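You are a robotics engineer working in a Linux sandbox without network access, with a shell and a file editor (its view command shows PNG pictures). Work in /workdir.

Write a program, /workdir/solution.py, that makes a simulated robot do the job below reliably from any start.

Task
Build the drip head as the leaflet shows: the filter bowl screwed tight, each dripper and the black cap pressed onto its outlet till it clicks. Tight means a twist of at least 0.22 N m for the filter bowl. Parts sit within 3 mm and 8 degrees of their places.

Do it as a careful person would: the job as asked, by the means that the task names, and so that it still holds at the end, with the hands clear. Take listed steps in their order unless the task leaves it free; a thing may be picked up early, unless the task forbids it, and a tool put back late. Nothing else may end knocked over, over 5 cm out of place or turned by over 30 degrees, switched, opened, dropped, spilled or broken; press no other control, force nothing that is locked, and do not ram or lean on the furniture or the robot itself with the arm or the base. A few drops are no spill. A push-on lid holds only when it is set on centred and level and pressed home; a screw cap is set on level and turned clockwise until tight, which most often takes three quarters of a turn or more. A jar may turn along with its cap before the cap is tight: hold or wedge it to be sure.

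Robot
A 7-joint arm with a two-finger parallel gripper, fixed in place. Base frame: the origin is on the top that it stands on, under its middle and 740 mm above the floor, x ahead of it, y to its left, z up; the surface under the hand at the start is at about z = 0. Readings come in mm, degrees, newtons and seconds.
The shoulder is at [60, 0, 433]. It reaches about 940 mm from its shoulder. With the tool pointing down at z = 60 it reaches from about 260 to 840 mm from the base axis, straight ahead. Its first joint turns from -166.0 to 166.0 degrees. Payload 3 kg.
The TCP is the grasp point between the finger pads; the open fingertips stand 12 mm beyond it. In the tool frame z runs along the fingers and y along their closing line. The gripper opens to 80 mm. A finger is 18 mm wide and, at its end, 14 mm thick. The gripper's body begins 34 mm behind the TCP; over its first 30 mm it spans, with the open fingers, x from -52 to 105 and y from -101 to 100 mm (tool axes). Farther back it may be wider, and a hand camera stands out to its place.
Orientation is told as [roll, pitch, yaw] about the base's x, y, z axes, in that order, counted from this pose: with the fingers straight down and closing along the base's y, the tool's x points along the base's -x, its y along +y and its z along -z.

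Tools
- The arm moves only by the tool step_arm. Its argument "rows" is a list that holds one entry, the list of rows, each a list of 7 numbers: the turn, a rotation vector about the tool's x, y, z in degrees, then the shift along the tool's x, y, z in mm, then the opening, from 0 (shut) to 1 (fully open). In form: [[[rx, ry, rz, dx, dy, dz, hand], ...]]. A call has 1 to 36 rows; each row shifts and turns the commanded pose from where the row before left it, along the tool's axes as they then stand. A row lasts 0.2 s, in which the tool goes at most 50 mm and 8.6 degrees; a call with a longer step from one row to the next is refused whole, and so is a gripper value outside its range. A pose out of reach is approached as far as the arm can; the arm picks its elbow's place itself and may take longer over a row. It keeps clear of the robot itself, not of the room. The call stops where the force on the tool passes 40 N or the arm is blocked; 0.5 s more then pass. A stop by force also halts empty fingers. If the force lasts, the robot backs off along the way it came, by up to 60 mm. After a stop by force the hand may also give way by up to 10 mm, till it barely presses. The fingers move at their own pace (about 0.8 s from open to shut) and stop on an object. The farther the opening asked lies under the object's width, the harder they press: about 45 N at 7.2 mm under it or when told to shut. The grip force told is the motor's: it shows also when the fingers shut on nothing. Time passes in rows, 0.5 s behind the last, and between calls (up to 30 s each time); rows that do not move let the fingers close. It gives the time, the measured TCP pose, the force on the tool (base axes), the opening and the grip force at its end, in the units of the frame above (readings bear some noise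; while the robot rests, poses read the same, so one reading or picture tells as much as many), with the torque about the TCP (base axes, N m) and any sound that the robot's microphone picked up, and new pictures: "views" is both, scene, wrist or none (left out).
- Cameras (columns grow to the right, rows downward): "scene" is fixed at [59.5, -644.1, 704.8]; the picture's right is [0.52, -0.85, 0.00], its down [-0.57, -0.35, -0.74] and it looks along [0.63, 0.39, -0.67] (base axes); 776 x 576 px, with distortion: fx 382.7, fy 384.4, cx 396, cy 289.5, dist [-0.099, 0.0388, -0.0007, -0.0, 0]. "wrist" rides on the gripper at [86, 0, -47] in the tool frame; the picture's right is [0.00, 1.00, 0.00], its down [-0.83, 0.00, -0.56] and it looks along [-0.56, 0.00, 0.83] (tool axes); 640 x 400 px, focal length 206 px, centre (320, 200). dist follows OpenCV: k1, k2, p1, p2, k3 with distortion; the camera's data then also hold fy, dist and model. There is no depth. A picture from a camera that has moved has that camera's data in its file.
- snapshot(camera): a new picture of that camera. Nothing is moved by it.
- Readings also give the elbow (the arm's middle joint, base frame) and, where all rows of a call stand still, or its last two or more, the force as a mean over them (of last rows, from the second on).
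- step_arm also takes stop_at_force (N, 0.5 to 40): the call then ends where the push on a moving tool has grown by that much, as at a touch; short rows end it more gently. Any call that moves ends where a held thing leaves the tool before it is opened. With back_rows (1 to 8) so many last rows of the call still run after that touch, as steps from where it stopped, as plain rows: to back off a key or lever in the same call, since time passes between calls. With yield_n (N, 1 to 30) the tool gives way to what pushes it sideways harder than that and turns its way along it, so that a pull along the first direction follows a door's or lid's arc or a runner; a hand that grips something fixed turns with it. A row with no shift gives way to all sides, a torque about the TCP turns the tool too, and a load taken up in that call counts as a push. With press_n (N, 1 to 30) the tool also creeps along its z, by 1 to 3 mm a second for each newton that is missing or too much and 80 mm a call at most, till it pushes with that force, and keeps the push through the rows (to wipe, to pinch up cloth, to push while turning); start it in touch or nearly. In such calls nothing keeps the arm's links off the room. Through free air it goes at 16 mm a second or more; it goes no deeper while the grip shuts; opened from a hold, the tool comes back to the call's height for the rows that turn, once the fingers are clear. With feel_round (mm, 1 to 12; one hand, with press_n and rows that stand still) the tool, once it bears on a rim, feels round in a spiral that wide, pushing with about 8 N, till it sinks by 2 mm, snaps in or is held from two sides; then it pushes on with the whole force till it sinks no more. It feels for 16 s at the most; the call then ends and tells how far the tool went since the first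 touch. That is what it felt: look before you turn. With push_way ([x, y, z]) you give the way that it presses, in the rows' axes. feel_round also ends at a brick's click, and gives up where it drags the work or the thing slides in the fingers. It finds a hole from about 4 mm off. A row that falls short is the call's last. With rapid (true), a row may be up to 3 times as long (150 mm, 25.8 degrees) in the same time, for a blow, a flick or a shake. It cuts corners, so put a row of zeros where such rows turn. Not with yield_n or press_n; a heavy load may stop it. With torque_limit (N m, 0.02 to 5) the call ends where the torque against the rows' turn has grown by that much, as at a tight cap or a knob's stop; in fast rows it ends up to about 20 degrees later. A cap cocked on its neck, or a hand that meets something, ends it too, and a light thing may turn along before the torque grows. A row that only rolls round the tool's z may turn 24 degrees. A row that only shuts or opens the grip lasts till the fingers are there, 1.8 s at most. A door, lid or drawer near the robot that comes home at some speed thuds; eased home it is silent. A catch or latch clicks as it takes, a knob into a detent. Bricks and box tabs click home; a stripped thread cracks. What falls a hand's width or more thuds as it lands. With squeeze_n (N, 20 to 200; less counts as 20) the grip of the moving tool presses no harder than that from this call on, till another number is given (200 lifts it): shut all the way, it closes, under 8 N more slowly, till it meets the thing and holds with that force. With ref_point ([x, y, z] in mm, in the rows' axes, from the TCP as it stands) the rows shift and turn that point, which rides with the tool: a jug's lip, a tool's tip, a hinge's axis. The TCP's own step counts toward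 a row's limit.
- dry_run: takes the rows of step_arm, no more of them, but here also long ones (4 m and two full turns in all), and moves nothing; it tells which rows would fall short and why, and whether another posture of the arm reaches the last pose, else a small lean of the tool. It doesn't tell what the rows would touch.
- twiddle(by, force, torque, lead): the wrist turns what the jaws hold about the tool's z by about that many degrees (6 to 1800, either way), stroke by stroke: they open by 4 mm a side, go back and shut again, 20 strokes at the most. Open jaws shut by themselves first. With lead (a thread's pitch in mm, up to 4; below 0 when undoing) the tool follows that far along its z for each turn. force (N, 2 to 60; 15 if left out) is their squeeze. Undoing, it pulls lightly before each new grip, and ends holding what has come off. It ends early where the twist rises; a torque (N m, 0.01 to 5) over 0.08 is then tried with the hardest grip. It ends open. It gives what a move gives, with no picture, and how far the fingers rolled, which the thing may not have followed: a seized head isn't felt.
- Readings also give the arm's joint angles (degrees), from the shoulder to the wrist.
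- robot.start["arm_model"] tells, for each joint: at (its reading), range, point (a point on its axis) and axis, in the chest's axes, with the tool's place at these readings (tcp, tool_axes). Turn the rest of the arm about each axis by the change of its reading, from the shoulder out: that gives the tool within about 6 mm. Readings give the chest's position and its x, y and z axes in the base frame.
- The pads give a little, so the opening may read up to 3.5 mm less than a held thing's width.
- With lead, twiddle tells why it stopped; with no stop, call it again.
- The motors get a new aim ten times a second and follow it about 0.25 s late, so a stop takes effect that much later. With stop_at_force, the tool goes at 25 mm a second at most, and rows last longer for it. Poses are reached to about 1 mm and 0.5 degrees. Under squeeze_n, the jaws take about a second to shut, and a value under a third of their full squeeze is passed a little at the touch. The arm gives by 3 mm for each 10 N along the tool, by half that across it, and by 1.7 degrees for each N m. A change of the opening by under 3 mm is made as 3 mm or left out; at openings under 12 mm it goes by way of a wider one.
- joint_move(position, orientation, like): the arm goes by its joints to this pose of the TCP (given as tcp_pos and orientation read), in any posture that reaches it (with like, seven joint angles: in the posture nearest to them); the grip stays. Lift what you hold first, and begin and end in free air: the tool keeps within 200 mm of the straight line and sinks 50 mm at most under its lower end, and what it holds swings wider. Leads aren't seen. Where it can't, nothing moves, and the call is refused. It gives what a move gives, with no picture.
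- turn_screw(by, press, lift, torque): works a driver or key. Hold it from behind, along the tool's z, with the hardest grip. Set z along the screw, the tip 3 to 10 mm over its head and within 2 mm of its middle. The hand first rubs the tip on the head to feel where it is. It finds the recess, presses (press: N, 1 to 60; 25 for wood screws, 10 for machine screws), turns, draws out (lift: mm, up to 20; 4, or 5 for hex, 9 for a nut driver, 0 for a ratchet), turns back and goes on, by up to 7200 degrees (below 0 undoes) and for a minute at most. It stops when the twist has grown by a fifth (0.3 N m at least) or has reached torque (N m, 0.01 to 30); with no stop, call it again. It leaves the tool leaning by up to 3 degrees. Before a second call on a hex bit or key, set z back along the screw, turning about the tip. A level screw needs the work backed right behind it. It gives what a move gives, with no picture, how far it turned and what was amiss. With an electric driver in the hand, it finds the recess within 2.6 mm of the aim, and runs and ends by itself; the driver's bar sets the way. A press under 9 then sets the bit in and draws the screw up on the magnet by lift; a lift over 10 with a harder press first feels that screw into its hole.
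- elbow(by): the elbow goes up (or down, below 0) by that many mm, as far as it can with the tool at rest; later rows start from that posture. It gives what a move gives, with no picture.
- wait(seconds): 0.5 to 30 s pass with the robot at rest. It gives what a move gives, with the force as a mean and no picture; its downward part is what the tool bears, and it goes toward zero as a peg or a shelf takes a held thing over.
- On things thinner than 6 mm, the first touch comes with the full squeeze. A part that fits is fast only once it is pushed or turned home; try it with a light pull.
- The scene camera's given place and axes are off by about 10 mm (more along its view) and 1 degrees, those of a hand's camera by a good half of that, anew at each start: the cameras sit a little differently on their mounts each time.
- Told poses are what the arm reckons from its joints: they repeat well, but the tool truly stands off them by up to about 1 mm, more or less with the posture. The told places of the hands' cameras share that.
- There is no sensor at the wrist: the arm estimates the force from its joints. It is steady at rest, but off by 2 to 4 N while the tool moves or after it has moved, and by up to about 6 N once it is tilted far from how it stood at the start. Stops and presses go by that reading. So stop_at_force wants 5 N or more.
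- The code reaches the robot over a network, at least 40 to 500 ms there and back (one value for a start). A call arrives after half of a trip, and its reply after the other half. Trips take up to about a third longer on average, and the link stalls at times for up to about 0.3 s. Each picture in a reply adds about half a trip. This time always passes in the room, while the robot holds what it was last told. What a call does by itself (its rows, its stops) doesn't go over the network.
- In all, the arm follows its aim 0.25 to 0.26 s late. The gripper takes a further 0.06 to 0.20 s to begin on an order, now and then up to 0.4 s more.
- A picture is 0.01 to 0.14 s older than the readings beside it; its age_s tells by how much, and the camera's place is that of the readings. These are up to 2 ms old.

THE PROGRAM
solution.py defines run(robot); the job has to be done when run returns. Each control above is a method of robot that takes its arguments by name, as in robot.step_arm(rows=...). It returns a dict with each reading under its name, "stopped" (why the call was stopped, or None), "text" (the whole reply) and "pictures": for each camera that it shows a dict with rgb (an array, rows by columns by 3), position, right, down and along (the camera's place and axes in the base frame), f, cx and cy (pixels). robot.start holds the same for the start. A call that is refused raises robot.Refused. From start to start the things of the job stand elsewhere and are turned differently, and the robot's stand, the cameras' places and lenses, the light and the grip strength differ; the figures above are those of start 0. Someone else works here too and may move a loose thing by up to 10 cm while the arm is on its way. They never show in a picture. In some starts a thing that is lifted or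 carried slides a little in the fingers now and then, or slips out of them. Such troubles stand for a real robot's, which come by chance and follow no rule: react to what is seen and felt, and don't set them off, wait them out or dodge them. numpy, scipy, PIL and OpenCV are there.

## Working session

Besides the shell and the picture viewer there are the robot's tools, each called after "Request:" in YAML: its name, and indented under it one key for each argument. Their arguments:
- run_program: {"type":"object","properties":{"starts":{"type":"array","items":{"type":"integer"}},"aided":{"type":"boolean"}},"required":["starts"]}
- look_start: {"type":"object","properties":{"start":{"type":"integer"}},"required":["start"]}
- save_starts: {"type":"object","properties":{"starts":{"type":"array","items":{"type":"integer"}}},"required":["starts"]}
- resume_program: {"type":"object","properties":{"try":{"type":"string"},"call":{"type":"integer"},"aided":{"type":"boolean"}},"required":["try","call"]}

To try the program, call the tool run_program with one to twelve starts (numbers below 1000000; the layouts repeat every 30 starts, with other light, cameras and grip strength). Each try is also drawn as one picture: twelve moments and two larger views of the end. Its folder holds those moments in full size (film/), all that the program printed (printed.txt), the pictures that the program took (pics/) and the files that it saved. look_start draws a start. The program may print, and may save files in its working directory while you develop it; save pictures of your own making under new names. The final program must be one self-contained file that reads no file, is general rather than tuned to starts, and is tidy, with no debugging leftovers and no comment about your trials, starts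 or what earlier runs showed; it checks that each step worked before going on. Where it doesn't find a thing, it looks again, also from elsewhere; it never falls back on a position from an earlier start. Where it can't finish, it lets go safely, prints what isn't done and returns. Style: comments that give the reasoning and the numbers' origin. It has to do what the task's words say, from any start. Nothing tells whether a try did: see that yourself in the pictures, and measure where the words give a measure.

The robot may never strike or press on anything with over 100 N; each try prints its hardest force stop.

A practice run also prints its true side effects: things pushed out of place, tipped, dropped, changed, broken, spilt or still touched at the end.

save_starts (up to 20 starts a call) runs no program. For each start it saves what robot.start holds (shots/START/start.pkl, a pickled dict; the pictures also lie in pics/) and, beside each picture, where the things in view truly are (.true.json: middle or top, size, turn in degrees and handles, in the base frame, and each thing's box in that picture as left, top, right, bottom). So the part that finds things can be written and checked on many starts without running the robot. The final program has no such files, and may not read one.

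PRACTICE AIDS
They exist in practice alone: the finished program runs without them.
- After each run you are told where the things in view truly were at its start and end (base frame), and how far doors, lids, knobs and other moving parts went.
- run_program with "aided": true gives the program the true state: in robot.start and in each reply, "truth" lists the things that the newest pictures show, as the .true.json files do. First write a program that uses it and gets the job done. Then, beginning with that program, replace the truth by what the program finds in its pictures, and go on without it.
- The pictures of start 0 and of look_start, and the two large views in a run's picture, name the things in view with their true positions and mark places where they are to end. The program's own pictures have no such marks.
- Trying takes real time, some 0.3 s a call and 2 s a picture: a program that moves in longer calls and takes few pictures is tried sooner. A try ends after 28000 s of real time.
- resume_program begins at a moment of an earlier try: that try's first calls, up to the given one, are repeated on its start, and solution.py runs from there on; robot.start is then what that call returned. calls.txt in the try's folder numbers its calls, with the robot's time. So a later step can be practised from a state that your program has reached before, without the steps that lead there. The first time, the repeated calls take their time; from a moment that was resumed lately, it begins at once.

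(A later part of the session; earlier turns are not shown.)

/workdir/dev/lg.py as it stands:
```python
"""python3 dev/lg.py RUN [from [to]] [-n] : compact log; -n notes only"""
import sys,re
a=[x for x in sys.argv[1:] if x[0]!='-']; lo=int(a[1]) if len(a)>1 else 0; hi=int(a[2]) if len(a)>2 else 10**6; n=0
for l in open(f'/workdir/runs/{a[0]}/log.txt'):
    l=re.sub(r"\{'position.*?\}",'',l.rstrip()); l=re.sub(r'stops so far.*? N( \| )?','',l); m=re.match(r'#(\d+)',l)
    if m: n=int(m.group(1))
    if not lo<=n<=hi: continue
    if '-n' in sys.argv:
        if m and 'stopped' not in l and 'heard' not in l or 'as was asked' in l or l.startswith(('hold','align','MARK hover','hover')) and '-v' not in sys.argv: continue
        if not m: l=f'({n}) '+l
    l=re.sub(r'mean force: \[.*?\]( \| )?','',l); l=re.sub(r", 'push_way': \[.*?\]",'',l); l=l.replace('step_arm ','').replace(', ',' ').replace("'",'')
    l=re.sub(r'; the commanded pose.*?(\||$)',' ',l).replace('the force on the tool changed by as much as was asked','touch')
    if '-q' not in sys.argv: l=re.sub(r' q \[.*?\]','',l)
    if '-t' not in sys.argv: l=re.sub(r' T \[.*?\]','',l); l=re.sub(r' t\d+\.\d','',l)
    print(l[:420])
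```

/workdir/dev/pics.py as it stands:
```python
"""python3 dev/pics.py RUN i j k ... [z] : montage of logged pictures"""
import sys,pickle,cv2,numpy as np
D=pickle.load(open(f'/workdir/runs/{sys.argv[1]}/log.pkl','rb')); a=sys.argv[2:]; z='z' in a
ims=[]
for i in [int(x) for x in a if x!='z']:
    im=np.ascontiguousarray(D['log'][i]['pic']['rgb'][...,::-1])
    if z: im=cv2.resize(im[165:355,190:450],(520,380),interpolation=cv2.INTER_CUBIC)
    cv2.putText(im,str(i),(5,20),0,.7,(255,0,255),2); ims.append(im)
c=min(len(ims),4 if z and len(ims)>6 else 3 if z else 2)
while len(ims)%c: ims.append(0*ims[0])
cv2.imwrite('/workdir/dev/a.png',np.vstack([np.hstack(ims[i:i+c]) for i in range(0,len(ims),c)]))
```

```bash
cd /workdir && cat src/e_plan.py
```

```text
# ---------------------------------------------------------------------------------------------- planning

def width(kind):
    """The opening at which the jaws hold a part. The soft gasket is held from inside, on the backs of the
    fingers: that keeps it round and centres it on the tool."""
    return 13.0 if kind == "gasket" else 2 * SHAPES[kind][1 if kind == "bowl" else 0][0]


def loose_opening(kind, margin=10.0):
    return max(width(kind) - margin, 0.0) if kind == "gasket" else width(kind) + margin


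def lowest_tcp(tilt):
    """The height at which a tilted hand, by its fingertips, camera or clamp, comes to 1.5 mm off the bench."""
    t = np.radians(tilt)
    corners = np.array([(-9, FINGERTIP), (9, FINGERTIP), (-52, -45), (95, -48), (105, -62)])
    return 1.5 + np.max([z * np.cos(t) - x * np.sin(t) for x, z in corners], axis=0)


def all_yaws(step=15.0):
    return np.arange(-180.0, 180.0, step)


def poses_at(point, yaws, tilts):
    turns = grid(yaws, tilts)
    return np.hstack([np.tile(point, (len(turns), 1)), turns])


def in_tool(part, pose):
    """The part in the frame of the tool that grips it there."""
    axes = tool_axes(pose)
    return Part(part.kind, (part.foot - pose[:3]) @ axes, part.axis @ axes)


def in_base(held, pose):
    axes = tool_axes(pose)
    return Part(held.kind, axes @ held.foot + pose[:3], axes @ held.axis)


def part_spheres(part):
    points = np.vstack(part.rims(10) + [part.middle + circle(part.axis, 10) * part.shape[0][0]])
    return np.column_stack([points, np.zeros(len(points))])


def effort(start, goals):
    """A rough measure of the way between poses, in mm."""
    change = abs(pose_change(start, goals))
    return np.linalg.norm(change[..., :3], axis=-1) + 2 * change[..., 3] + 2 * change[..., 4]


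def penalty(room):
    """Costs rise steeply as the room shrinks; under 1.5 mm, the error of the model, a pose is ruled out."""
    return np.where(room > 1.5, (200 / np.clip(room, 1.5, 20) - 10) * [0.4, 1, 1, 0.6], np.inf).sum(axis=-1)


def cheapest(costs, extra, batch=150, most=3000):
    """The index and the total of the cheapest candidate. `extra(indices)` gives the costs that take long
    to compute; they are asked for only while they can matter."""
    order = np.argsort(costs)[:most]
    best, least = None, np.inf
    for indices in (order[start:start + batch] for start in range(0, len(order), batch)):
        if costs[indices[0]] >= least - 1:
            break
        totals = costs[indices] + extra(indices)
        if totals.min() < least:
            best, least = indices[totals.argmin()], totals.min()
    return best, least


def find_route(bench, joints, goal, rise, gap, held=None):
    """Postures from the present one to a pose `rise` over `goal`, with the elbow placed for the way down: direct,
    or straight up, across and straight down. The hand turns either on the way or at one place of it. A held part
    goes low and in short strides, which are slow: if it slips, it does not fly far."""
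    solids, start = bench.obstacles(), pose_of(*(row[0] for row in link_frames(joints)[-1]))
    last = bench.posture(goal[None], solids)[0][0]
    if np.isnan(last).any():
        raise Trouble("a place is out of reach")
    goal, last = raised(goal, rise), risen(last, rise)
    x = bench.manifold.to_local((start[:3] + goal[:3]) / 2)[0]
    open_bench = bench.manifold.to_base([np.clip(x, -50, 300), -90, 0])
    ways = [[start, goal], [goal], [start]]
    for place, keep in itertools.product((start[:3], goal[:3], open_bench), (1, 0)):
        ways.append([start, *(np.array([*place, end[3], end[4] * keep]) for end in (start, goal)), goal])
    routes = [np.array([start, goal])]
    for way, lift in itertools.product(ways, (0, 20, 45, 80, 130, 200, 300)):
        route = np.array([start, *([*pose[:2], max(start[2], goal[2]) + lift, *pose[3:]] for pose in way), goal])
        routes.append(route[np.append(effort(route[:-1], route[1:]) > 3, True) | (np.arange(len(route)) == 0)])
    routes.sort(key=lambda route: (effort(route[:-1], route[1:]) + 30).sum() + 4 * (held is not None) * route[:, 2].max())
    solids = solids + [Solid.box(bench.manifold, (-500, -500, -50), (900, 500, -8))]    # the bench, nearly

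    def room(path):
        return np.hstack([bench.hand_room(*link_frames(path)[-1], gap, solids, held), bench.arm_room(path, solids)])

    best, most = None, -10.0
    for route in routes:
        corners = np.vstack([joints, bench.posture(route[1:], solids)[0][:-1], last])
        if np.isnan(corners).any():
            continue
        knots = np.vstack([joint_line(a, b, 350.0 if held is None else 70.0) for a, b in zip(corners, corners[1:])])
        path = np.vstack([np.linspace(a, b, int(abs(b - a).max() / 4 + abs(b - a)[:4].max() / 3) + 2)
                          for a, b in zip([joints, *knots], knots)])
        rooms = room(path)
        # Near its ends a route cannot have more room than they have.
        swept = np.linalg.norm(np.diff(placed(HAND[:22:10], *link_frames(path)[-1]), axis=0), axis=-1).max(axis=1)
        gone = np.append(0, swept.cumsum())[:, None]
        wanted = np.minimum(rooms[0] + gone / 12, rooms[-1] + (gone[-1] - gone) / 12) - 1
        spare = (rooms - np.minimum(wanted, [16, 16, 12, 6])).min()
        if spare >= 0:
            return knots
        if spare > most:
            best, most = knots, spare
    if best is None:
        raise Trouble("no clear route")
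    return best


def find_lookout(bench, start, point, gap, distance, avoid=()):
    """A pose whose camera sees `point` from steeply above, past the fingers, and not from a place to avoid."""
    leans = [UP] + [unit(UP + heading(angle) * 0.4) for angle in np.arange(0.0, 360.0, 60.0)]
    eyes = np.array([point + lean * distance * farther for lean in leans for farther in (1.0, 1.3, 1.7)])
    poses = np.vstack([poses_at(eye, all_yaws(30.0), (-15, 0, 15, 30)) for eye in eyes])
    eyes, axes = poses[:, :3].copy(), tool_axes(poses)
    poses[:, :3] -= axes @ CAMERA_PLACE
    sight = unit(point - eyes)
    right, down, _ = np.einsum("ni,nij->jn", sight, axes @ CAMERA_AXES)
    screened = nearest(bench.fixtures() + bench.sheets(), point + (eyes - point)[:, None] * np.linspace(0.1, 1, 16)[:, None])
    costs = (effort(start, poses) / 40 + np.linalg.norm(eyes - point, axis=1) / 8 + 100 * (1 + sight[:, 2])
             + 20 * np.hypot(right, down + 0.2) + 40 * (screened.min(axis=1) < 12)
             + 100 * sum(np.linalg.norm(eyes - place, axis=1) < 60 for place in avoid))
    costs[(down < -0.6) | (down > 0.1)] = np.inf
    index, _ = cheapest(costs, lambda i: 2 * penalty(bench.room(poses[i], gap) - 10))
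    if index is None:
        raise Trouble("no place to look from")
    return poses[index]


@dataclass
class Move:
    """One pick and one set-down, to "mount", "turn" or "shift" a part."""
    cost: float = np.inf
    grasp: np.ndarray = None
    gap: float = 0.0
    put: np.ndarray = None
    purpose: str = ""

    def __lt__(self, other):
        return self.cost < other.cost


def best_grasps(bench, start, part, grasps, costs, spans, count):
    """The cheapest few of the grasps, each as (cost, grasp, opening). `spans` tell how wide the part is between
    the open jaws; the more they open beyond that, the more error is forgiven."""
    costs = costs + effort(start, grasps) / 100 + 80 * sum(effort(missed, grasps) < 45 for missed in bench.missed)
    palm = placed(HAND, grasps[:, :3], tool_axes(grasps))
    able = nearest(part_solids(part), palm, HAND[:, 3]).min(axis=1) > 3
    found, spans = [], np.broadcast_to(spans, len(grasps))
    for span, (margin, extra) in itertools.product(np.unique(spans[able]), ((14, 0), (7, 12))):
        gap = 0.0 if part.kind == "gasket" and not part.askew else span + margin
        these = np.flatnonzero(able & (spans == span))
        if gap <= 80:
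            totals = costs[these] + extra + penalty(bench.room(grasps[these], gap, part))
            found += [(total, grasps[i], gap) for total, i in zip(totals, these) if np.isfinite(total)]
    return sorted(found, key=lambda entry: entry[0])[:count]


def grip_height(kind):
    """How far from its foot a part is gripped. The fingertips then stay off the manifold, and the palm,
    34 mm behind the TCP, off the part. The gasket stands proud of the fingertips, so that the neck can take it."""
    return {"gasket": FINGERTIP + 1.2, "screen": 46.0, "bowl": 54.0}.get(kind, 16.0)


def upright_grasps(part):
    """Grasps of a part that stands on either end."""
    height = part.middle[2] - part.grip_length / 2 + grip_height(part.kind)
    tilts = (0, 3, 6, 9) if part.kind == "gasket" else (0, 10, -10, 20, -20, 30, -30, 40)
    grasps = poses_at([*part.middle[:2], height], all_yaws(), tilts)
    grasps[:, 2] = np.maximum(height, lowest_tcp(grasps[:, 4]))
    return grasps[grasps[:, 2] < height + 3]


def plan_mount(bench, start, part, seat):
    """Takes an upright part to its seat, with the one tilt that suits both places best."""
    grasps, best = upright_grasps(part), Move()
    if part.kind == "bowl":         # it is screwed on about the fingers' axis
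        grasps = grasps[grasps[:, 4] == 0]
    elif part.kind == "gasket":     # it is let go at the top of the neck
        seat = seat + UP * (NECK_TOP + 3 - DECK)
    puts = poses_at(seat + UP * grip_height(part.kind), bench.manifold.yaw + all_yaws(), np.unique(grasps[:, 4]))
    put_costs = penalty(bench.room(puts, loose_opening(part.kind), part) + [3, 0, 0, 0])
    put_costs -= np.min(put_costs, initial=1e3)
    leaning = abs(grasps[:, 4]) * (4.0 if part.kind == "gasket" else 0.4)   # its shallow grip bears little tilt
    for cost, grasp, gap in best_grasps(bench, start, part, grasps, leaning, width(part.kind), None):
        totals = np.where(puts[:, 4] == grasp[4], cost + put_costs + effort(grasp, puts) / 50, np.inf)
        best = min(best, Move(totals.min(), grasp, gap, puts[totals.argmin()], "mount"))
    return best


def free_spots(bench, part):
    """Places to set a part down, with their costs: far from other things and from the bench's edge, in easy
    reach, and near where it is."""
    spots = bench.manifold.to_base(grid(range(-140, 420, 28), range(-225, -50, 25), (0,)))
    clear = np.full(len(spots), 100.0)
    for solid in bench.obstacles(part):
        clear = np.minimum(clear, solid.distance(spots + UP * 8) - part.shape[0][0])
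    edge = bench.inside(spots) - part.shape[0][0]
    reach = np.hypot(*(spots - SHOULDER)[:, :2].T)
    costs = (np.maximum(60 - clear, 0) / 2 + np.maximum(90 - edge, 0) / 3 + np.maximum(reach - 660, 0) / 8
             + np.linalg.norm(spots - part.middle, axis=1) / 40)
    good = np.flatnonzero((clear > 20) & (edge > 35) & (reach < 745))
    good = good[np.argsort(costs[good])[:40]]
    return spots[good], costs[good]


def set_down(held, spot, yaw, tilt):
    """The pose that sets the held part on the bench at `spot`, and the height from which it is left to fall."""
    pose = np.array([0, 0, 0, yaw, tilt], float)
    part = in_base(held, pose)
    pose[:3] = resting(part.kind, spot, part.axis).foot - part.foot
    fall = max(lowest_tcp(tilt) - pose[2], 0)
    return raised(pose, fall), fall


def plan_put(bench, part, grasp, tilts, spots, spot_costs, yaws=None):
    """The cheapest set-down among the spots for each (tilt, cost); `yaws` may name one yaw for each spot."""
    held = in_tool(part, grasp)
    puts, costs = [np.zeros((0, 5))], [np.zeros(0)]
    for tilt, cost in tilts:
        over_origin, fall = set_down(held, np.zeros(3), 0.0, tilt)
        index, yaw = np.arange(len(spots)), yaws
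        if yaws is None:
            index, yaw = np.repeat(index, len(all_yaws(20.0))), np.tile(all_yaws(20.0), len(spots))
        place = spots[index] + heading(yaw) * over_origin[0] + heading(yaw + 90) * over_origin[1] + UP * over_origin[2]
        puts.append(np.column_stack([place, yaw, np.full(len(yaw), tilt)]))
        costs.append(spot_costs[index] + cost + 3 * fall + effort(grasp, puts[-1]) / 60)
    puts, costs = np.vstack(puts), np.concatenate(costs)
    index, cost = cheapest(costs, lambda i: penalty(bench.room(puts[i], loose_opening(part.kind), part) - 2))
    return (None if index is None else puts[index]), cost


def squared(part, grasp):
    """The part once the jaws have shut on it."""
    if abs(part.axis[2]) > 0.5 or part.kind == "gasket":
        return part
    turn = rotation("z", wrap(4 * (grasp[3] - bearing(part.axis))) / 4)[0]
    return Part(part.kind, grasp[:3] + turn @ (part.foot - grasp[:3]), turn @ part.axis)


def lying_grasps(part, along, tilts, skew=0.0):
    """Grasps of a lying part, `along` its axis from the foot, with the jaws square to it but for a skew."""
    point = part.foot + part.axis * along
    grasps = poses_at(point, bearing(part.axis) + skew + np.array([0, 180]), tilts)
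    grasps[:, 2] = np.maximum(point[2], lowest_tcp(grasps[:, 4]))
    return grasps[grasps[:, 2] < point[2] + 7]


def end_grasps(part, along, tilts):
    """Grasps with the wrist leaning over a lying part's top end, from which it can be turned upright."""
    grasps = lying_grasps(part, along, tilts)
    return grasps[heading(grasps[:, 3]) @ part.axis * grasps[:, 4] > 0]


def turned_tilts(part, grasp, goal):
    """Tilts that bring the part's axis to within 20 degrees of the elevation `goal`, with their costs; a part
    that leans less than that settles by itself. A tall one tips over sooner."""
    tilts = np.arange(-54.0, 53.0, 2.0)
    axis = tool_axes(poses_at(np.zeros(3), [0.0], tilts)) @ in_tool(part, grasp).axis
    lean = abs(np.degrees(np.arcsin(np.clip(axis[:, 2], -1, 1))) - goal) * part.grip_length / width(part.kind)
    costs = lean * 0.7 + np.maximum(tilts - 46, 0) + 3 * np.maximum(lowest_tcp(tilts) - grip_height(part.kind), 0)
    return [(tilts[i], lean[i] * 0.7) for i in np.argsort(costs)[:5:2] if lean[i] < 20]


def plan_turn(bench, start, part, grasps, goal):
    """Picks a part and sets it down with its axis at the elevation `goal`."""
    (spots, spot_costs), best = free_spots(bench, part), Move()
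    for cost, grasp, gap in best_grasps(bench, start, part, grasps, 0, width(part.kind), 6):
        if cost < best.cost:
            put, more = plan_put(bench, part, grasp, turned_tilts(part, grasp, goal), spots, spot_costs)
            best = min(best, Move(cost + more, grasp, gap, put, "turn"))
    return best


def wall_grasps(ring):
    """Pinches of the gasket's wall, where that runs about level."""
    spokes = circle(ring.axis, 24)
    return np.vstack([poses_at(ring.middle + spoke * (GASKET_BORE + 2.5) + UP * 6.3, bearing(run) + np.array([0, 180]), (0, 15, -15, 30))
                      for spoke, run in zip(spokes, np.cross(ring.axis, spokes)) if abs(run[2]) < 0.4 and spoke[2] > -0.3])


def loose_grasps(part):
    """Grasps that need only serve to move a part, with their costs and spans. They may be shallow, off its
    middle, or askew: the jaws then turn it square as they shut, or take a short part by its ends."""
    if part.kind == "gasket" and part.askew:
        groups = [(wall_grasps(part), 0.0, 8.0)]
    elif abs(part.axis[2]) > 0.9:
        groups = [(upright_grasps(part), 0.0, width(part.kind))]
    else:
        tilts, groups = (0, 10, -10, 20, -20, 30, -30, 34, 38, -38, 45), []
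        short, middle = part.grip_length < 30, part.grip_length / 2 + 2
        for along, skew in itertools.product((middle, part.grip_length * 0.2, part.grip_length * 0.8), range(-45, 120, 15)):
            off = abs(wrap(2 * skew)) / 2
            if off <= (15 if along != middle else 90 if short else 30):
                across = 2 * max(radius for radius, low, high in part.shape if low - 9 < along < high + 9)
                span = across / np.cos(np.radians(min(off, 30))) + 18 * np.tan(np.radians(min(off, 30)))
                cost = np.interp(off, (0, 15, 30, 45, 60, 90), (0, 8, 25, 70, 70, 45)) + 15 * (along != middle)
                groups.append((lying_grasps(part, along, tilts, skew), cost, round(span)))
    rises = (0,) if part.kind == "gasket" and not part.askew else (0, 3, 6)
    rows = [(*raised(grasp, rise), cost + 4 * rise + 0.2 * abs(grasp[4]), span)
            for grasps, cost, span in groups for grasp in grasps for rise in rises if grasp[2] + rise >= lowest_tcp(grasp[4])]
    if part.shape is DRIPPER and not part.upright:      # at the end of the reach, the pads' corners take its nozzle
        rows += [(*grasp, 120.0, width(part.kind)) for grasp in end_grasps(part, part.grip_length + 15.5, (30, 38, -30))]
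    return np.array(rows)[:, :5], *np.array(rows)[:, 5:].T


def plan_shift(bench, start, part):
    """Carries a part that is cramped, far away or badly turned to where the next move will be easy."""
    (spots, spot_costs), headings, best = free_spots(bench, part), None, Move()
    (grasps, costs, spans), found = loose_grasps(part), []
    for aside in (0, 4, -4, 7.5, -7.5):     # where it must, the edge of the pads will do
        found = found or best_grasps(bench, start, part, grasps + np.pad(heading(grasps[:, 3]), ((0, 0), (0, 2))) * aside,
                                     costs + 10 * abs(aside), spans, 5)
    for cost, grasp, gap in found:
        if headings is None and abs(part.axis[2]) < 0.5:
            spots, spot_costs, headings = raising_places(bench, part, spots, spot_costs)
        if cost < best.cost:
            gripped = squared(part, grasp)
            yaws = None if headings is None else wrap(headings + grasp[3] - bearing(gripped.axis))
            put, more = plan_put(bench, gripped, grasp, [(grasp[4], 0.0)], spots, spot_costs, yaws)
            best = min(best, Move(cost + more, grasp, gap, put, "shift"))
    return best


def raising_places(bench, part, spots, spot_costs):
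    """Spots and headings at which a lying part can be taken to raise it, even if it ends 10 degrees off."""
    headings = np.arange(0.0, 360.0, 10.0)
    places, costs = [], []
    for spot, spot_cost in zip(spots, spot_costs):
        grasps = poses_at(spot + UP * max(part.middle[2], lowest_tcp(45.0)), headings, (45,))
        grasps[:, :3] += heading(headings) * (grip_height(part.kind) - part.grip_length / 2)
        room = bench.room(grasps, width(part.kind) + 14, part)
        cost = penalty(np.min([room, np.roll(room, 1, axis=0), np.roll(room, -1, axis=0)], axis=0) - 3) + spot_cost
        places += [(*spot, angle) for angle in headings[np.isfinite(cost)]]
        costs += list(cost[np.isfinite(cost)])
    places = np.reshape(places, (-1, 4))
    return places[:, :3], np.array(costs), places[:, 3]


def plan_move(bench, start, part, seat, shifts=0):
    """The next move for a part. A detour counts as 35, and more with each one already made."""
    if part.askew:
        move = Move()
    elif part.upright:
        move = plan_mount(bench, start, part, seat)
    elif part.axis[2] < -0.5:
        move = plan_turn(bench, start, part, upright_grasps(part), 0.0)
    else:
        move = plan_turn(bench, start, part, end_grasps(part, grip_height(part.kind) + 0.5, (35, 40, 45, 50, -34, -40)), 90.0)
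    detour = 35.0 * (1 + 2 * shifts)
    if move.cost > detour + 15:
        shift = plan_shift(bench, start, part)
        shift.cost += detour
        move = min(move, shift)
    return move


def stroke_range(bench, seat):
    """The yaw from which the hand can screw the bowl, and how far: a third of a turn if there is room."""
    point = bench.manifold.to_base(seat) + UP * grip_height("bowl")
    poses = poses_at(point, bearing(point - SHOULDER) - np.arange(-180.0, 100.0, 10.0), (0,))
    costs = penalty(np.maximum(bench.room(poses, 60.0), [PLENTY, 0, 0, 0])) + abs(poses[:, 3] - poses[:, 3].mean()) / 50
    spans = [(costs[i:i + count + 1].max() + 60 / count, poses[i, 3], 10.0 * count)
             for count in (12, 9, 6, 4) for i in range(len(poses) - count)]
    return min(spans)[1:]
```

```bash
cd /workdir && python3 dev/pics.py 047_start43 17 18 19 && python3 dev/lg.py 047_start43 30 52 | cut -c1-250; cat dev/tr.py | head -30
```

```text
#30 joint_move   [377.9 455.2 179.9] [0.0 -30.0 -141.7] F [-0.7 -1.3 -0.1] gap 80.0 0.0
#31 snap 11
#32 joint_move   [280.3 615.6 175.9] [2.3 -9.2 -129.4] F [-0.4 -0.5 -0.2] gap 80.0 0.1
#33 joint_move   [182.2 776.7 172.9] [-0.1 14.9 -120.2] F [0.6 0.0 0.0] gap 80.0 0.0
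#34 snap 12
#35 joint_move   [357.3 598.0 172.3] [-0.1 15.0 -119.7] F [-0.3 0.1 0.2] gap 80.0 0.1
#36 snap 13
#37 joint_move   [471.5 437.1 173.2] [-0.2 15.2 -150.2] F [-0.2 1.4 -1.6] gap 80.0 0.0
#38 snap 14
bowl(508.3,447.2,27.2|42 m0.94 c1.00) gasket(591.7,513.9,12.0|up m0.79 c0.92) blue(397.6,580.6,10.0|107 m0.86 c1.00) green(551.0,597.0,10.0|-57 m0.89 c0.82) red(277.7,779.4,10.0|4 m0.94 c0.99) red(434.1,669.0,10.0|63 m0.90 c0.95) yellow(324.1,637.9,1
MARK step0 call 38
#39 joint_move   [530.9 478.5 114.7] [-0.1 15.0 -150.0] F [-0.3 0.8 1.1] gap 80.0 0.0
#40 snap 15
PLAN gasket(591.9,513.9,12.0|up m0.84 c1.00) [591.9 513.9 23.7 -135.0 0.0] 0.0 [355.7 474.9 66.2 226.7 0.0] 18 mount
#41 1  [530.6 478.3 114.8] [-0.1 15.1 -150.0] F [-0.7 1.2 0.5] gap 0.0 22.1 
#42 joint_move   [591.8 513.2 69.0] [-0.2 -0.2 -134.8] F [-0.8 0.4 -0.4] gap 0.0 21.4
#43 snap 16
hover gasket(591.9,513.9,12.0|up m0.84 c1.00) gasket(591.6,513.8,12.0|up m1.00 c0.00) 0.77 1.0
#44 3  [591.6 513.7 55.7] [-0.2 -0.1 -134.8] F [-1.1 -0.1 0.7] gap 0.0 21.7 
#45 9 {stop_at_force: 10.0} [592.1 513.7 23.6] [-0.2 -0.1 -134.8] F [-0.2 0.6 -0.3] gap 0.0 21.9
#46 1 {squeeze_n: 45.0} [592.0 513.6 23.2] [-0.2 -0.1 -134.8] F [-0.3 0.1 -0.4] gap 13.6 0.0 
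#47 2  [591.9 513.7 42.6] [-0.2 -0.1 -134.8] F [0.7 1.4 -0.5] gap 13.6 0.1
#48 joint_move   [592.1 514.3 93.5] [-0.2 -0.1 -134.8] F [0.5 -0.2 -0.5] gap 13.6 0.0
#49 joint_move   [532.9 503.9 93.9] [0.3 -0.9 -134.9] F [0.3 0.7 0.5] gap 13.8 0.1
#50 joint_move   [473.5 494.6 94.4] [0.6 -1.3 -134.8] F [-0.2 0.2 -1.4] gap 13.8 0.1
#51 joint_move   [414.5 484.9 94.1] [0.2 -0.9 -134.1] F [1.0 0.2 -0.4] gap 13.8 0.0
DROP gasket [-36. -48.  94.]
#52 1  [415.2 484.8 93.7] [0.2 -1.0 -134.1] F [-0.3 0.1 0.1] gap 0.0 21.8 
"""python3 dev/tr.py RUN word : changes of the truth of things with that word"""
import sys,pickle
D=pickle.load(open(f'/workdir/runs/{sys.argv[1]}/log.pkl','rb')); seen=set(); lo=int(sys.argv[3]) if len(sys.argv)>3 else 0; hi=int(sys.argv[4]) if len(sys.argv)>4 else 1e9
for i,e in enumerate(D['log']):
    for t in e['truth'] or []:
        k=(t['name'],*t['centre'],t.get('tilt'),t['yaw'])
        if sys.argv[2] in t['name'] and k not in seen and lo<=e['n']<=hi: seen.add(k); print(f"#{e['n']} pic{i}",t['name'][:6],[round(x) for x in t['centre']],'tilt',t.get('tilt'),'yaw',t['yaw'])
```

```bash
cd /workdir && cat src/d_world.py
```

```text
# -------------------------------------------------------------------------------- models of arm and bench

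# The arm's measures and limits, from start["arm_model"]. With all joints at zero it points straight up.
SHOULDER = np.array([60.0, 0.0, 433.0])
UPPER_ARM, FOREARM = np.array([82.5, 0.0, 316.0]), np.array([-82.5, 0.0, 384.0])
WRIST_OFFSET, HAND_LENGTH = 88.0, 207.0
JOINT_LIMITS = np.array([(-164, 164), (-99, 99), (-164, 164), (27, 174), (-135, 135), (-26, 179), (-209, 119)]).T
PLENTY = 30.0           # more room than this is not told apart

# Upper arm, elbow, forearm and wrist as spheres [x, y, z, radius] in the frames that link_frames gives.
LINKS = [np.array(link, float) for link in (
    [(-82, 0, -170, 58), (-82, 0, -115, 58), (-70, 0, -60, 56), (-35, 45, -35, 54), (0, 20, 0, 57), (0, 62, 0, 56)],
    [(0, -20, 0, 57), (0, -62, 0, 56), (-40, -45, 35, 54), (-82, 0, 70, 57), (-82, 0, 115, 57)],
    [(0, 0, -220, 57), (0, 45, -180, 48), (0, 82, -130, 33), (0, 88, -90, 33), (0, 92, -50, 35), (0, 82, 0, 52)],
    [(0, 38, 0, 53), (0, 0, 0, 52), (-45, 0, 0, 48)])]

# The hand behind its fingers, as spheres [x, y, z, radius] in the tool frame.
HAND = np.vstack([grid((-20, 20), np.linspace(-90, 90, 11), (-47,), (12,)),                 # palm
                  grid((0,), np.linspace(-70, 70, 5), (-72, -120), (33,)),                  # body
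                  grid((-43,), (-15, 15), (-53, -73), (11,)),                               # the camera's clamp
                  [(88, -5, -60, 17), (88, 5, -60, 17), (65, 0, -75, 11), (45, 0, -85, 11)],  # camera and stalk
                  [(0, 0, -125, 46), (0, 0, -165, 50), (0, 0, -HAND_LENGTH, 50), (0, 0, -240, 48)]])


def finger_spheres(gap):
    finger = np.vstack([grid((-9, 0, 9), (0, 14), (FINGERTIP, 2, -8), (0,)),
                        grid((-6, 6), (8, 15), (-19,), (4,)), grid((-6, 6), (8, 20), (-31,), (4,))])
    finger[:, 1] += gap / 2
    return np.vstack([finger, finger * [1, -1, 1, 1]])


def rotation(axis, angles):
    return Rotation.from_euler(axis, np.reshape(angles, (-1, 1)), degrees=True).as_matrix()


def link_frames(joints):
    """Origins and axes of upper arm, elbow, forearm, wrist and tool for rows of joint angles."""
    q = np.atleast_2d(joints).T
    upper = rotation("z", q[0]) @ rotation("y", q[1]) @ rotation("z", q[2])
    elbow, lower = SHOULDER + upper @ UPPER_ARM, upper @ rotation("y", q[3])
    wrist, forearm = elbow + lower @ FOREARM, lower @ rotation("z", q[4])
    hand = forearm @ rotation("y", q[5])
    tcp = wrist + hand @ [-WRIST_OFFSET, 0, HAND_LENGTH]
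    return (elbow, upper), (elbow, lower), (wrist, forearm), (wrist, hand), (tcp, hand @ rotation("z", q[6]))


def slack(joints):
    """Degrees to the nearest limit of these joints, which are the arm's last."""
    low, high = JOINT_LIMITS[:, -joints.shape[-1]:]
    return np.minimum(joints - low, high - joints).min(axis=-1)


def postures(poses, swivels):
    """For each swivel (degrees of the elbow to the left of its highest place) the joint angles that reach the
    poses; NaN where none do. With the last joint fixed the others follow in closed form, so that one is scanned."""
    axes = tool_axes(poses)
    last = np.arange(JOINT_LIMITS[0, 6] + 8, JOINT_LIMITS[1, 6] - 7, 3.0)
    back = rotation("z", last).transpose(0, 2, 1)
    # In the wrist's axes: the line from the shoulder to the wrist, and the way up.
    line = np.einsum("ni,nij->nj", poses[:, :3] - SHOULDER, axes) @ back + [WRIST_OFFSET, 0, -HAND_LENGTH]
    up, span = axes[:, 2] @ back, np.linalg.norm(line, axis=-1)
    a, b = np.linalg.norm(UPPER_ARM), np.linalg.norm(FOREARM)
    with np.errstate(invalid="ignore"):
        bend = np.arccos((span ** 2 - a ** 2 - b ** 2) / (2 * a * b)) + np.arcsin(UPPER_ARM[0] / a) - np.arcsin(FOREARM[0] / b)
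        off_line = np.arccos((b ** 2 + span ** 2 - a ** 2) / (2 * b * span)) - np.arcsin(FOREARM[0] / b)
        spread = np.arccos(np.cos(off_line) * span / np.hypot(line[..., 0], line[..., 2]))
    flex = np.arctan2(-line[..., 0], line[..., 2]) + np.array([-spread, spread])
    forearm = np.stack([-np.sin(flex), 0 * flex, np.cos(flex)], axis=-1)
    roll = np.arctan2(-line[..., 1], -line[..., 0] * np.cos(flex) - line[..., 2] * np.sin(flex))
    left = np.cross(up, line)
    swivel = np.degrees(np.arctan2(-(forearm * left).sum(axis=-1), -(forearm * np.cross(line, left)).sum(axis=-1) / span))
    outer = np.stack(np.broadcast_arrays(*np.degrees([bend + 0 * flex, -roll, flex]), last[:, None]), axis=-1)
    outer, swivel = outer.reshape(-1, len(poses), 4), swivel.reshape(-1, len(poses))
    strain = (outer[..., 1] / 5) ** 2 + 20 * np.minimum(slack(outer) - 12, 0) ** 2
    for wanted in swivels:
        costs = np.nan_to_num((swivel - wanted) ** 2 + strain, nan=np.inf)
        q = outer[costs.argmin(axis=0), np.arange(len(poses))]
        able = costs.min(axis=0) < 55 ** 2
        q[~able] = 0
        upper = axes @ (rotation("y", q[:, 0]) @ rotation("z", q[:, 1]) @ rotation("y", q[:, 2]) @ rotation("z", q[:, 3])).transpose(0, 2, 1)
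        sign = np.where(upper[:, 2, :1] > 0, -1, 1)     # the upper arm leans back rather than turning right round
        inner = [bearing(sign * upper[..., 2]), sign[:, 0] * np.degrees(np.arccos(np.clip(upper[:, 2, 2], -1, 1))),
                 bearing(sign * upper[:, 2] * [-1, 1, 1])]
        yield np.where(able[:, None], np.column_stack([*inner, q]), np.nan)


def placed(spheres, origins, axes):
    """The centres of spheres that ride with each of the frames."""
    return spheres[:, :3] @ axes.transpose(0, 2, 1) + origins[:, None]


def joint_line(start, goal, stride):
    """Postures between two others, at most `stride` mm apart, and bent so that the TCP keeps to its straight line."""
    ends, axes = link_frames([start, goal])[-1]
    lean = np.degrees(np.linalg.norm(axes[1, :, 2] - axes[0, :, 2]))
    count = int(max(np.linalg.norm(ends[1] - ends[0]) / stride, abs(goal - start).max() / 120, lean / 40)) + 2
    between, wanted = np.linspace(start, goal, count)[1:-1], np.linspace(*ends, count)[1:-1]
    for _ in range(3 if count > 2 else 0):
        tcp = link_frames((between[:, None] + np.eye(5, 7, -1)).reshape(-1, 7))[-1][0].reshape(-1, 5, 3)
        slopes = tcp[:, 1:] - tcp[:, :1]
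        damped = slopes.transpose(0, 2, 1) @ slopes + 0.3 * np.eye(3)
        between[:, :4] += (slopes @ np.linalg.solve(damped, (wanted - tcp[:, 0])[..., None]))[..., 0]
    return np.vstack([between, goal])


def risen(joints, by):
    """The posture from which the arm comes straight down by `by` into this one, turning its joints the least."""
    for _ in range(4):
        tcp, axes = link_frames(joints + 0.01 * np.eye(8, 7, -1))[-1]
        slopes = np.hstack([tcp[1:] - tcp[0], Rotation.from_matrix(axes[1:] @ axes[0].T).as_rotvec(degrees=True)]) / 0.01
        joints = joints + np.linalg.pinv(slopes)[2] * by / 4
    return joints


class Solid:
    """A box, or a cylinder along its own z, given by its middle, axes and half sizes."""

    def __init__(self, middle, axes, half, cylinder=False):
        self.middle, self.axes, self.half, self.cylinder = middle, axes, np.array(half, float), cylinder
        self.extent = abs(axes) @ self.half

    @classmethod
    def box(cls, frame, low, high):
        return cls(frame.to_base(np.add(low, high) / 2), frame.axes, np.subtract(high, low) / 2)

    @classmethod
    def rod(cls, foot, axis, radius, low, high):
        axes = np.column_stack([*circle(axis, 4)[:2], axis])
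        return cls(foot + axis * (low + high) / 2, axes, (radius, radius, (high - low) / 2), True)

    def corners(self):
        if self.cylinder:
            local = np.vstack([(circle(UP, 16) + end * UP) * self.half for end in (-1, 1)])
        else:
            local = box_corners(-self.half, self.half)
        return local @ self.axes.T + self.middle

    def distance(self, points):
        local = abs((points - self.middle) @ self.axes)
        if self.cylinder:
            beyond = np.stack([np.hypot(local[..., 0], local[..., 1]), local[..., 2]], axis=-1) - self.half[1:]
        else:
            beyond = local - self.half
        return np.linalg.norm(np.maximum(beyond, 0), axis=-1) + np.minimum(beyond.max(axis=-1), 0)


def part_solids(part):
    return [Solid.rod(part.foot, part.axis, *cylinder) for cylinder in part.shape]


def manifold_solids(frame):
    solids = [Solid.box(frame, *box) for box in (PLATE, BAR, INLET)]
    solids += [Solid.rod(frame.origin, UP, SHOULDER_R, 0, DECK), Solid.rod(frame.origin, UP, NECK_R, 0, NECK_TOP)]
    solids += [Solid.rod(frame.to_base([x, y, 0]), UP, 7.5, 0, 13) for x, y in BOLTS]
    return solids + [Solid.rod(frame.to_base([x, 0, 0]), UP, BARB_R + 1, 0, BARB_TOP) for x in OUTLETS]


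def leaflet_solids(leaflet):
    """The sheet, as the face of a leaning block, and the back of its stand."""
    axes = leaflet.axes @ Rotation.from_euler("x", -SHEET_LEAN, degrees=True).as_matrix()
    middle = sheet_points(leaflet, 0, SHEET_LENGTH / 2) + axes[:, 1] * 50
    return [Solid(middle, axes, (SHEET_HALF + 2, 52, SHEET_LENGTH / 2 + 2)),
            Solid.box(leaflet, (-SHEET_HALF, 110, 0), (SHEET_HALF, STAND_DEPTH, 150))]


def nearest(solids, points, radii=0.0, most=PLENTY):
    """Distance of spheres from the nearest solid, up to `most`."""
    flat, radii = points.reshape(-1, 3), np.broadcast_to(radii, points.shape[:-1]).ravel()
    result, reach = np.full(len(flat), most), radii + most
    x, y, z = np.ascontiguousarray(flat.T)
    for solid in solids:
        near = np.flatnonzero(abs(y - solid.middle[1]) < reach + solid.extent[1])
        near = near[(z[near] - solid.middle[2] < reach[near] + solid.extent[2])
                    & (abs(x[near] - solid.middle[0]) < reach[near] + solid.extent[0])]
        result[near] = np.minimum(result[near], solid.distance(flat[near]) - radii[near])
    return result.reshape(points.shape[:-1])


class Bench:
    """What is known to stand on the bench."""

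    CELL, LEVELS = 4.0, np.arange(2.0, 64.0, 6.0)

    def __init__(self, manifold, leaflets):
        self.manifold, self.leaflets = manifold, leaflets
        self.loose, self.fitted, self.clutter, self.rails = [], [], [], []
        self.missed = []        # grasps that have failed
        self.last_seen = {}     # for a kind, where it was last dealt with
        self.decoys = {}        # and where other things stood when it was first found
        self.trim = 0.0         # is taken off the boxes round clutter, which err on the large side
        x, y = np.meshgrid(np.arange(-320.0, 660.0, self.CELL), np.arange(-340.0, 130.0, self.CELL))
        self.cells, self.tally, self.outline = manifold.to_base(np.dstack([x, y, 0 * x])), 0, None

    def fixtures(self):
        return manifold_solids(self.manifold) + [solid for part in self.fitted for solid in part_solids(part)]

    def sheets(self):
        return [solid for leaflet in self.leaflets for solid in leaflet_solids(leaflet)]

    def obstacles(self, ignore=None):
        return (self.fixtures() + self.sheets() + self.clutter + self.rails + [Solid.box(self.manifold, *SIGN_BOARD)]
                + [solid for part in self.loose if ignore is None or np.linalg.norm(part.middle - ignore.middle) > 12
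                   for solid in part_solids(part)])

    def hand_room(self, tcp, axes, gap, solids, held=None):
        """The clearance of the fingers, and that of the hand with the spheres `held` (tool frame)."""
        return np.column_stack([nearest(solids, placed(spheres, tcp, axes), spheres[:, 3]).min(axis=1)
                                for spheres in (finger_spheres(gap), HAND if held is None else np.vstack([HAND, held]))])

    def arm_room(self, joints, solids):
        """The clearance of the arm, less the 6 mm by which it may miss a posture, and the slack of its joints."""
        centres = np.hstack([placed(link, *frame) for link, frame in zip(LINKS, link_frames(joints))])
        return np.column_stack([nearest(solids, centres, np.vstack(LINKS)[:, 3] + 6).min(axis=1),
                                np.minimum(1.5 * slack(joints), PLENTY)])

    def posture(self, poses, solids):
        """Joint angles for the poses and their arm_room. The elbow stays at its highest unless that is cramped."""
        joints, room = np.full((len(poses), 7), np.nan), np.full((len(poses), 2), -100.0)
        for trial in postures(poses, (0, -25, 25, -34, -42, -50)):
            cramped = np.flatnonzero(~np.isnan(trial[:, 0]) & (room.min(axis=1) < 15))
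            if len(cramped):
                new = self.arm_room(trial[cramped], solids)
                better = new.min(axis=1) > room[cramped].min(axis=1) + 2
                joints[cramped[better]], room[cramped[better]] = trial[cramped[better]], new[better]
        return joints, room

    def room(self, poses, gap, ignore=None):
        """For each pose the clearances of fingers, hand and arm, and the slack of the joints."""
        poses, solids = np.atleast_2d(poses), self.obstacles(ignore)
        room = np.zeros((len(poses), 4))
        room[:, :2] = self.hand_room(poses[:, :3], tool_axes(poses), gap, solids)
        free = room[:, 1] > 0
        if free.any():
            room[free, 2:] = self.posture(poses[free], solids)[1]
        return room

    def inside(self, points):
        """How far points lie inside the bench's edge."""
        return np.array([cv2.pointPolygonTest(self.outline, tuple(point[:2]), True) for point in np.atleast_2d(points)])

    def backdrop(self, view, manifold=True):
        """Mask of the manifold, the leaflets and the room beyond the bench."""
        mask = view.paint([solid.corners() for solid in self.fixtures() * manifold + self.sheets()], 2)
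        corners = np.column_stack([self.outline[:, 0], np.zeros(len(self.outline))])
        return mask | ~view.paint([np.linspace(corners, np.roll(corners, 1, axis=0), 30).reshape(-1, 3)])

    def votes(self, view, unknown, levels):
        """For points at these levels over the bench: does the view see bare wood through them, or something else?"""
        seen = view.sample(np.where(unknown, np.nan, view.likeness("wood")),
                           view.project(self.cells + UP * np.reshape(levels, (-1, 1, 1, 1))), np.nan)
        return np.array([seen > 0.5, seen <= 0.5], np.int16)

    def find_outline(self, views):
        bare, other = sum(self.votes(view, view.fingers(), 0.0) for view in views)[:, 0]
        labels = ndimage.label(ndimage.binary_opening((bare > 2 * other) & (bare > 1), iterations=2))[0]
        self.outline = cv2.convexHull(np.float32(self.cells[labels == np.bincount(labels[labels > 0]).argmax()][:, :2]))

    def carve(self, views):
        """Puts boxes round what is on the bench and is none of the parts: a point counts as taken unless bare
        wood has been seen through it."""
        for view in views:
            parts = view.paint([rim for part in self.loose for rim in part.rims()], 3)
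            self.tally = self.tally + self.votes(view, view.fingers() | self.backdrop(view) | parts, self.LEVELS)
        known = self.fixtures() + self.sheets() + [solid for part in self.loose for solid in part_solids(part)]
        self.tally[1][:, nearest(known, self.cells + UP * 6) < 12] = 0
        taken = (self.tally[1] > 2) & (self.tally[0] < 1.5)
        heights = np.logical_and.accumulate(taken).sum(axis=0) * (self.LEVELS[1] - self.LEVELS[0])
        heights *= ndimage.binary_opening(heights > 0, np.ones((2, 2)))
        self.clutter = []
        for floor, ceiling in ((0, 24), (24, 36), (36, 48), (48, 66)):
            labels, count = ndimage.label(heights > floor, np.ones((3, 3)))
            for blob in (labels == label for label in range(1, count + 1)):
                middle, size, angle = cv2.minAreaRect(np.float32(self.cells[blob][:, :2]))
                half, top = np.array(size) / 2 + self.CELL, max(min(heights[blob].max(), ceiling) + 2 - self.trim, 8)
                self.clutter.append(Solid.box(Frame(*middle, angle), (*-half, 0), (*half, top)))

    def identify(self, part):
        self.last_seen[part.kind] = part.middle
        self.decoys.setdefault(part.kind, self.cells[self.tally[1, 0] > np.maximum(self.tally[0, 0], 1)])

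    def expected(self, kind):
        return self.last_seen.get(kind, self.manifold.to_base([100, -120, 0]))

    def strayed(self, kind, place):
        return np.linalg.norm((place - self.expected(kind))[:2])

    def plausible(self, kind, place):
        """Whether such a part can lie there: on the bench near the manifold, and not inside something. Other
        jobs on the bench have grey and black parts too, so those kinds are looked for only where they can have got to."""
        if kind not in COLOURS:
            decoy = any(np.hypot(*(self.decoys.get(kind, np.zeros((0, 3))) - place)[:, :2].T) < 14)
            if decoy or self.strayed(kind, place) > (250 if kind in self.last_seen else 360):
                return False
        x = self.manifold.to_local(place)[0]
        return x < 540 and self.inside(place)[0] > -12 and nearest(self.fixtures() + self.sheets(), place[None])[0] > 1

    def observe(self, view):
        """Brings the list of loose parts up to date with a view."""
        hidden = view.fingers() | view.paint([rim for part in self.fitted for rim in part.rims()], 4)
        covered, found = self.backdrop(view) | hidden, []
        for kind, count in KIT.items():
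            count -= sum(part.kind == kind for part in self.fitted)
            known = [part for part in self.loose if part.kind == kind]
            seen = self.search(view, kind, known, found, covered, hidden) if count else []
            for old in known:
                same = [part for part in seen if np.linalg.norm(part.middle - old.middle) < 18]
                if same and trust(old) > trust(same[0]) + 0.1 and np.linalg.norm(same[0].middle - old.middle) < 8:
                    seen[seen.index(same[0])] = old
                elif same and len(old.shape) == 1 and same[0].axis @ old.axis < -0.5:   # its ends look alike
                    seen[seen.index(same[0])] = same[0].flipped()
                elif not same and not (in_sight(view, old, hidden) and trust_in(view, old) > 0.8 * old.clarity):
                    seen.append(old)
            # Of look-alikes only the best and nearest are kept; the others stay clutter.
            seen.sort(key=lambda part: max(self.strayed(kind, part.middle), 150) / 1000 - part.match - 0.2 * part.clarity)
            for part in seen[:count]:
                found.append(part)
                covered = covered | view.paint(part.rims(), 1)
        self.loose = found
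        for part in found:
            if part.kind == "gasket" and part.foot[2] > 5 and trust(part) > 0.6:
                self.rails = [Solid.box(Frame(*part.foot[:2], self.manifold.yaw), *rail) for rail in RAILS]

    def search(self, view, kind, known, others, covered, hidden):
        seen = []
        places = [part.middle for part in known if in_sight(view, part, hidden)]
        for place in places + list(seeds(view, kind, hidden if kind in COLOURS else covered)):
            if (self.plausible(kind, place) and np.linalg.norm(place - view.place) < 540
                    and all(np.linalg.norm(place - part.middle) > 12 for part in seen + others)):
                part = fit_part(view, kind, place, covered, hidden)
                if (part is not None and part.match > 0.55 and self.plausible(kind, part.middle)
                        and all(np.linalg.norm(part.middle - other.middle) > 14 for other in seen + others)):
                    seen.append(part)
        return seen

    def explained(self, view):
        """Mask of where no fallen part can show."""
        parts = [part for part in self.fitted + self.loose if part.match > 0.72]
        return view.fingers() | view.paint([rim for part in parts for rim in part.rims()], 3) | self.backdrop(view, False)

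    def stray_patch(self, view, kind):
        """Where the view shows the colour of a missing part, but no part in one of the usual stances."""
        if kind in COLOURS and sum(part.kind == kind and part.match > 0.72 for part in self.fitted + self.loose) < KIT[kind]:
            places = [place for place in seeds(view, kind, self.explained(view)) if self.strayed(kind, place) < 250]
            return min(places, key=lambda place: self.strayed(kind, place), default=None)
        return None
```

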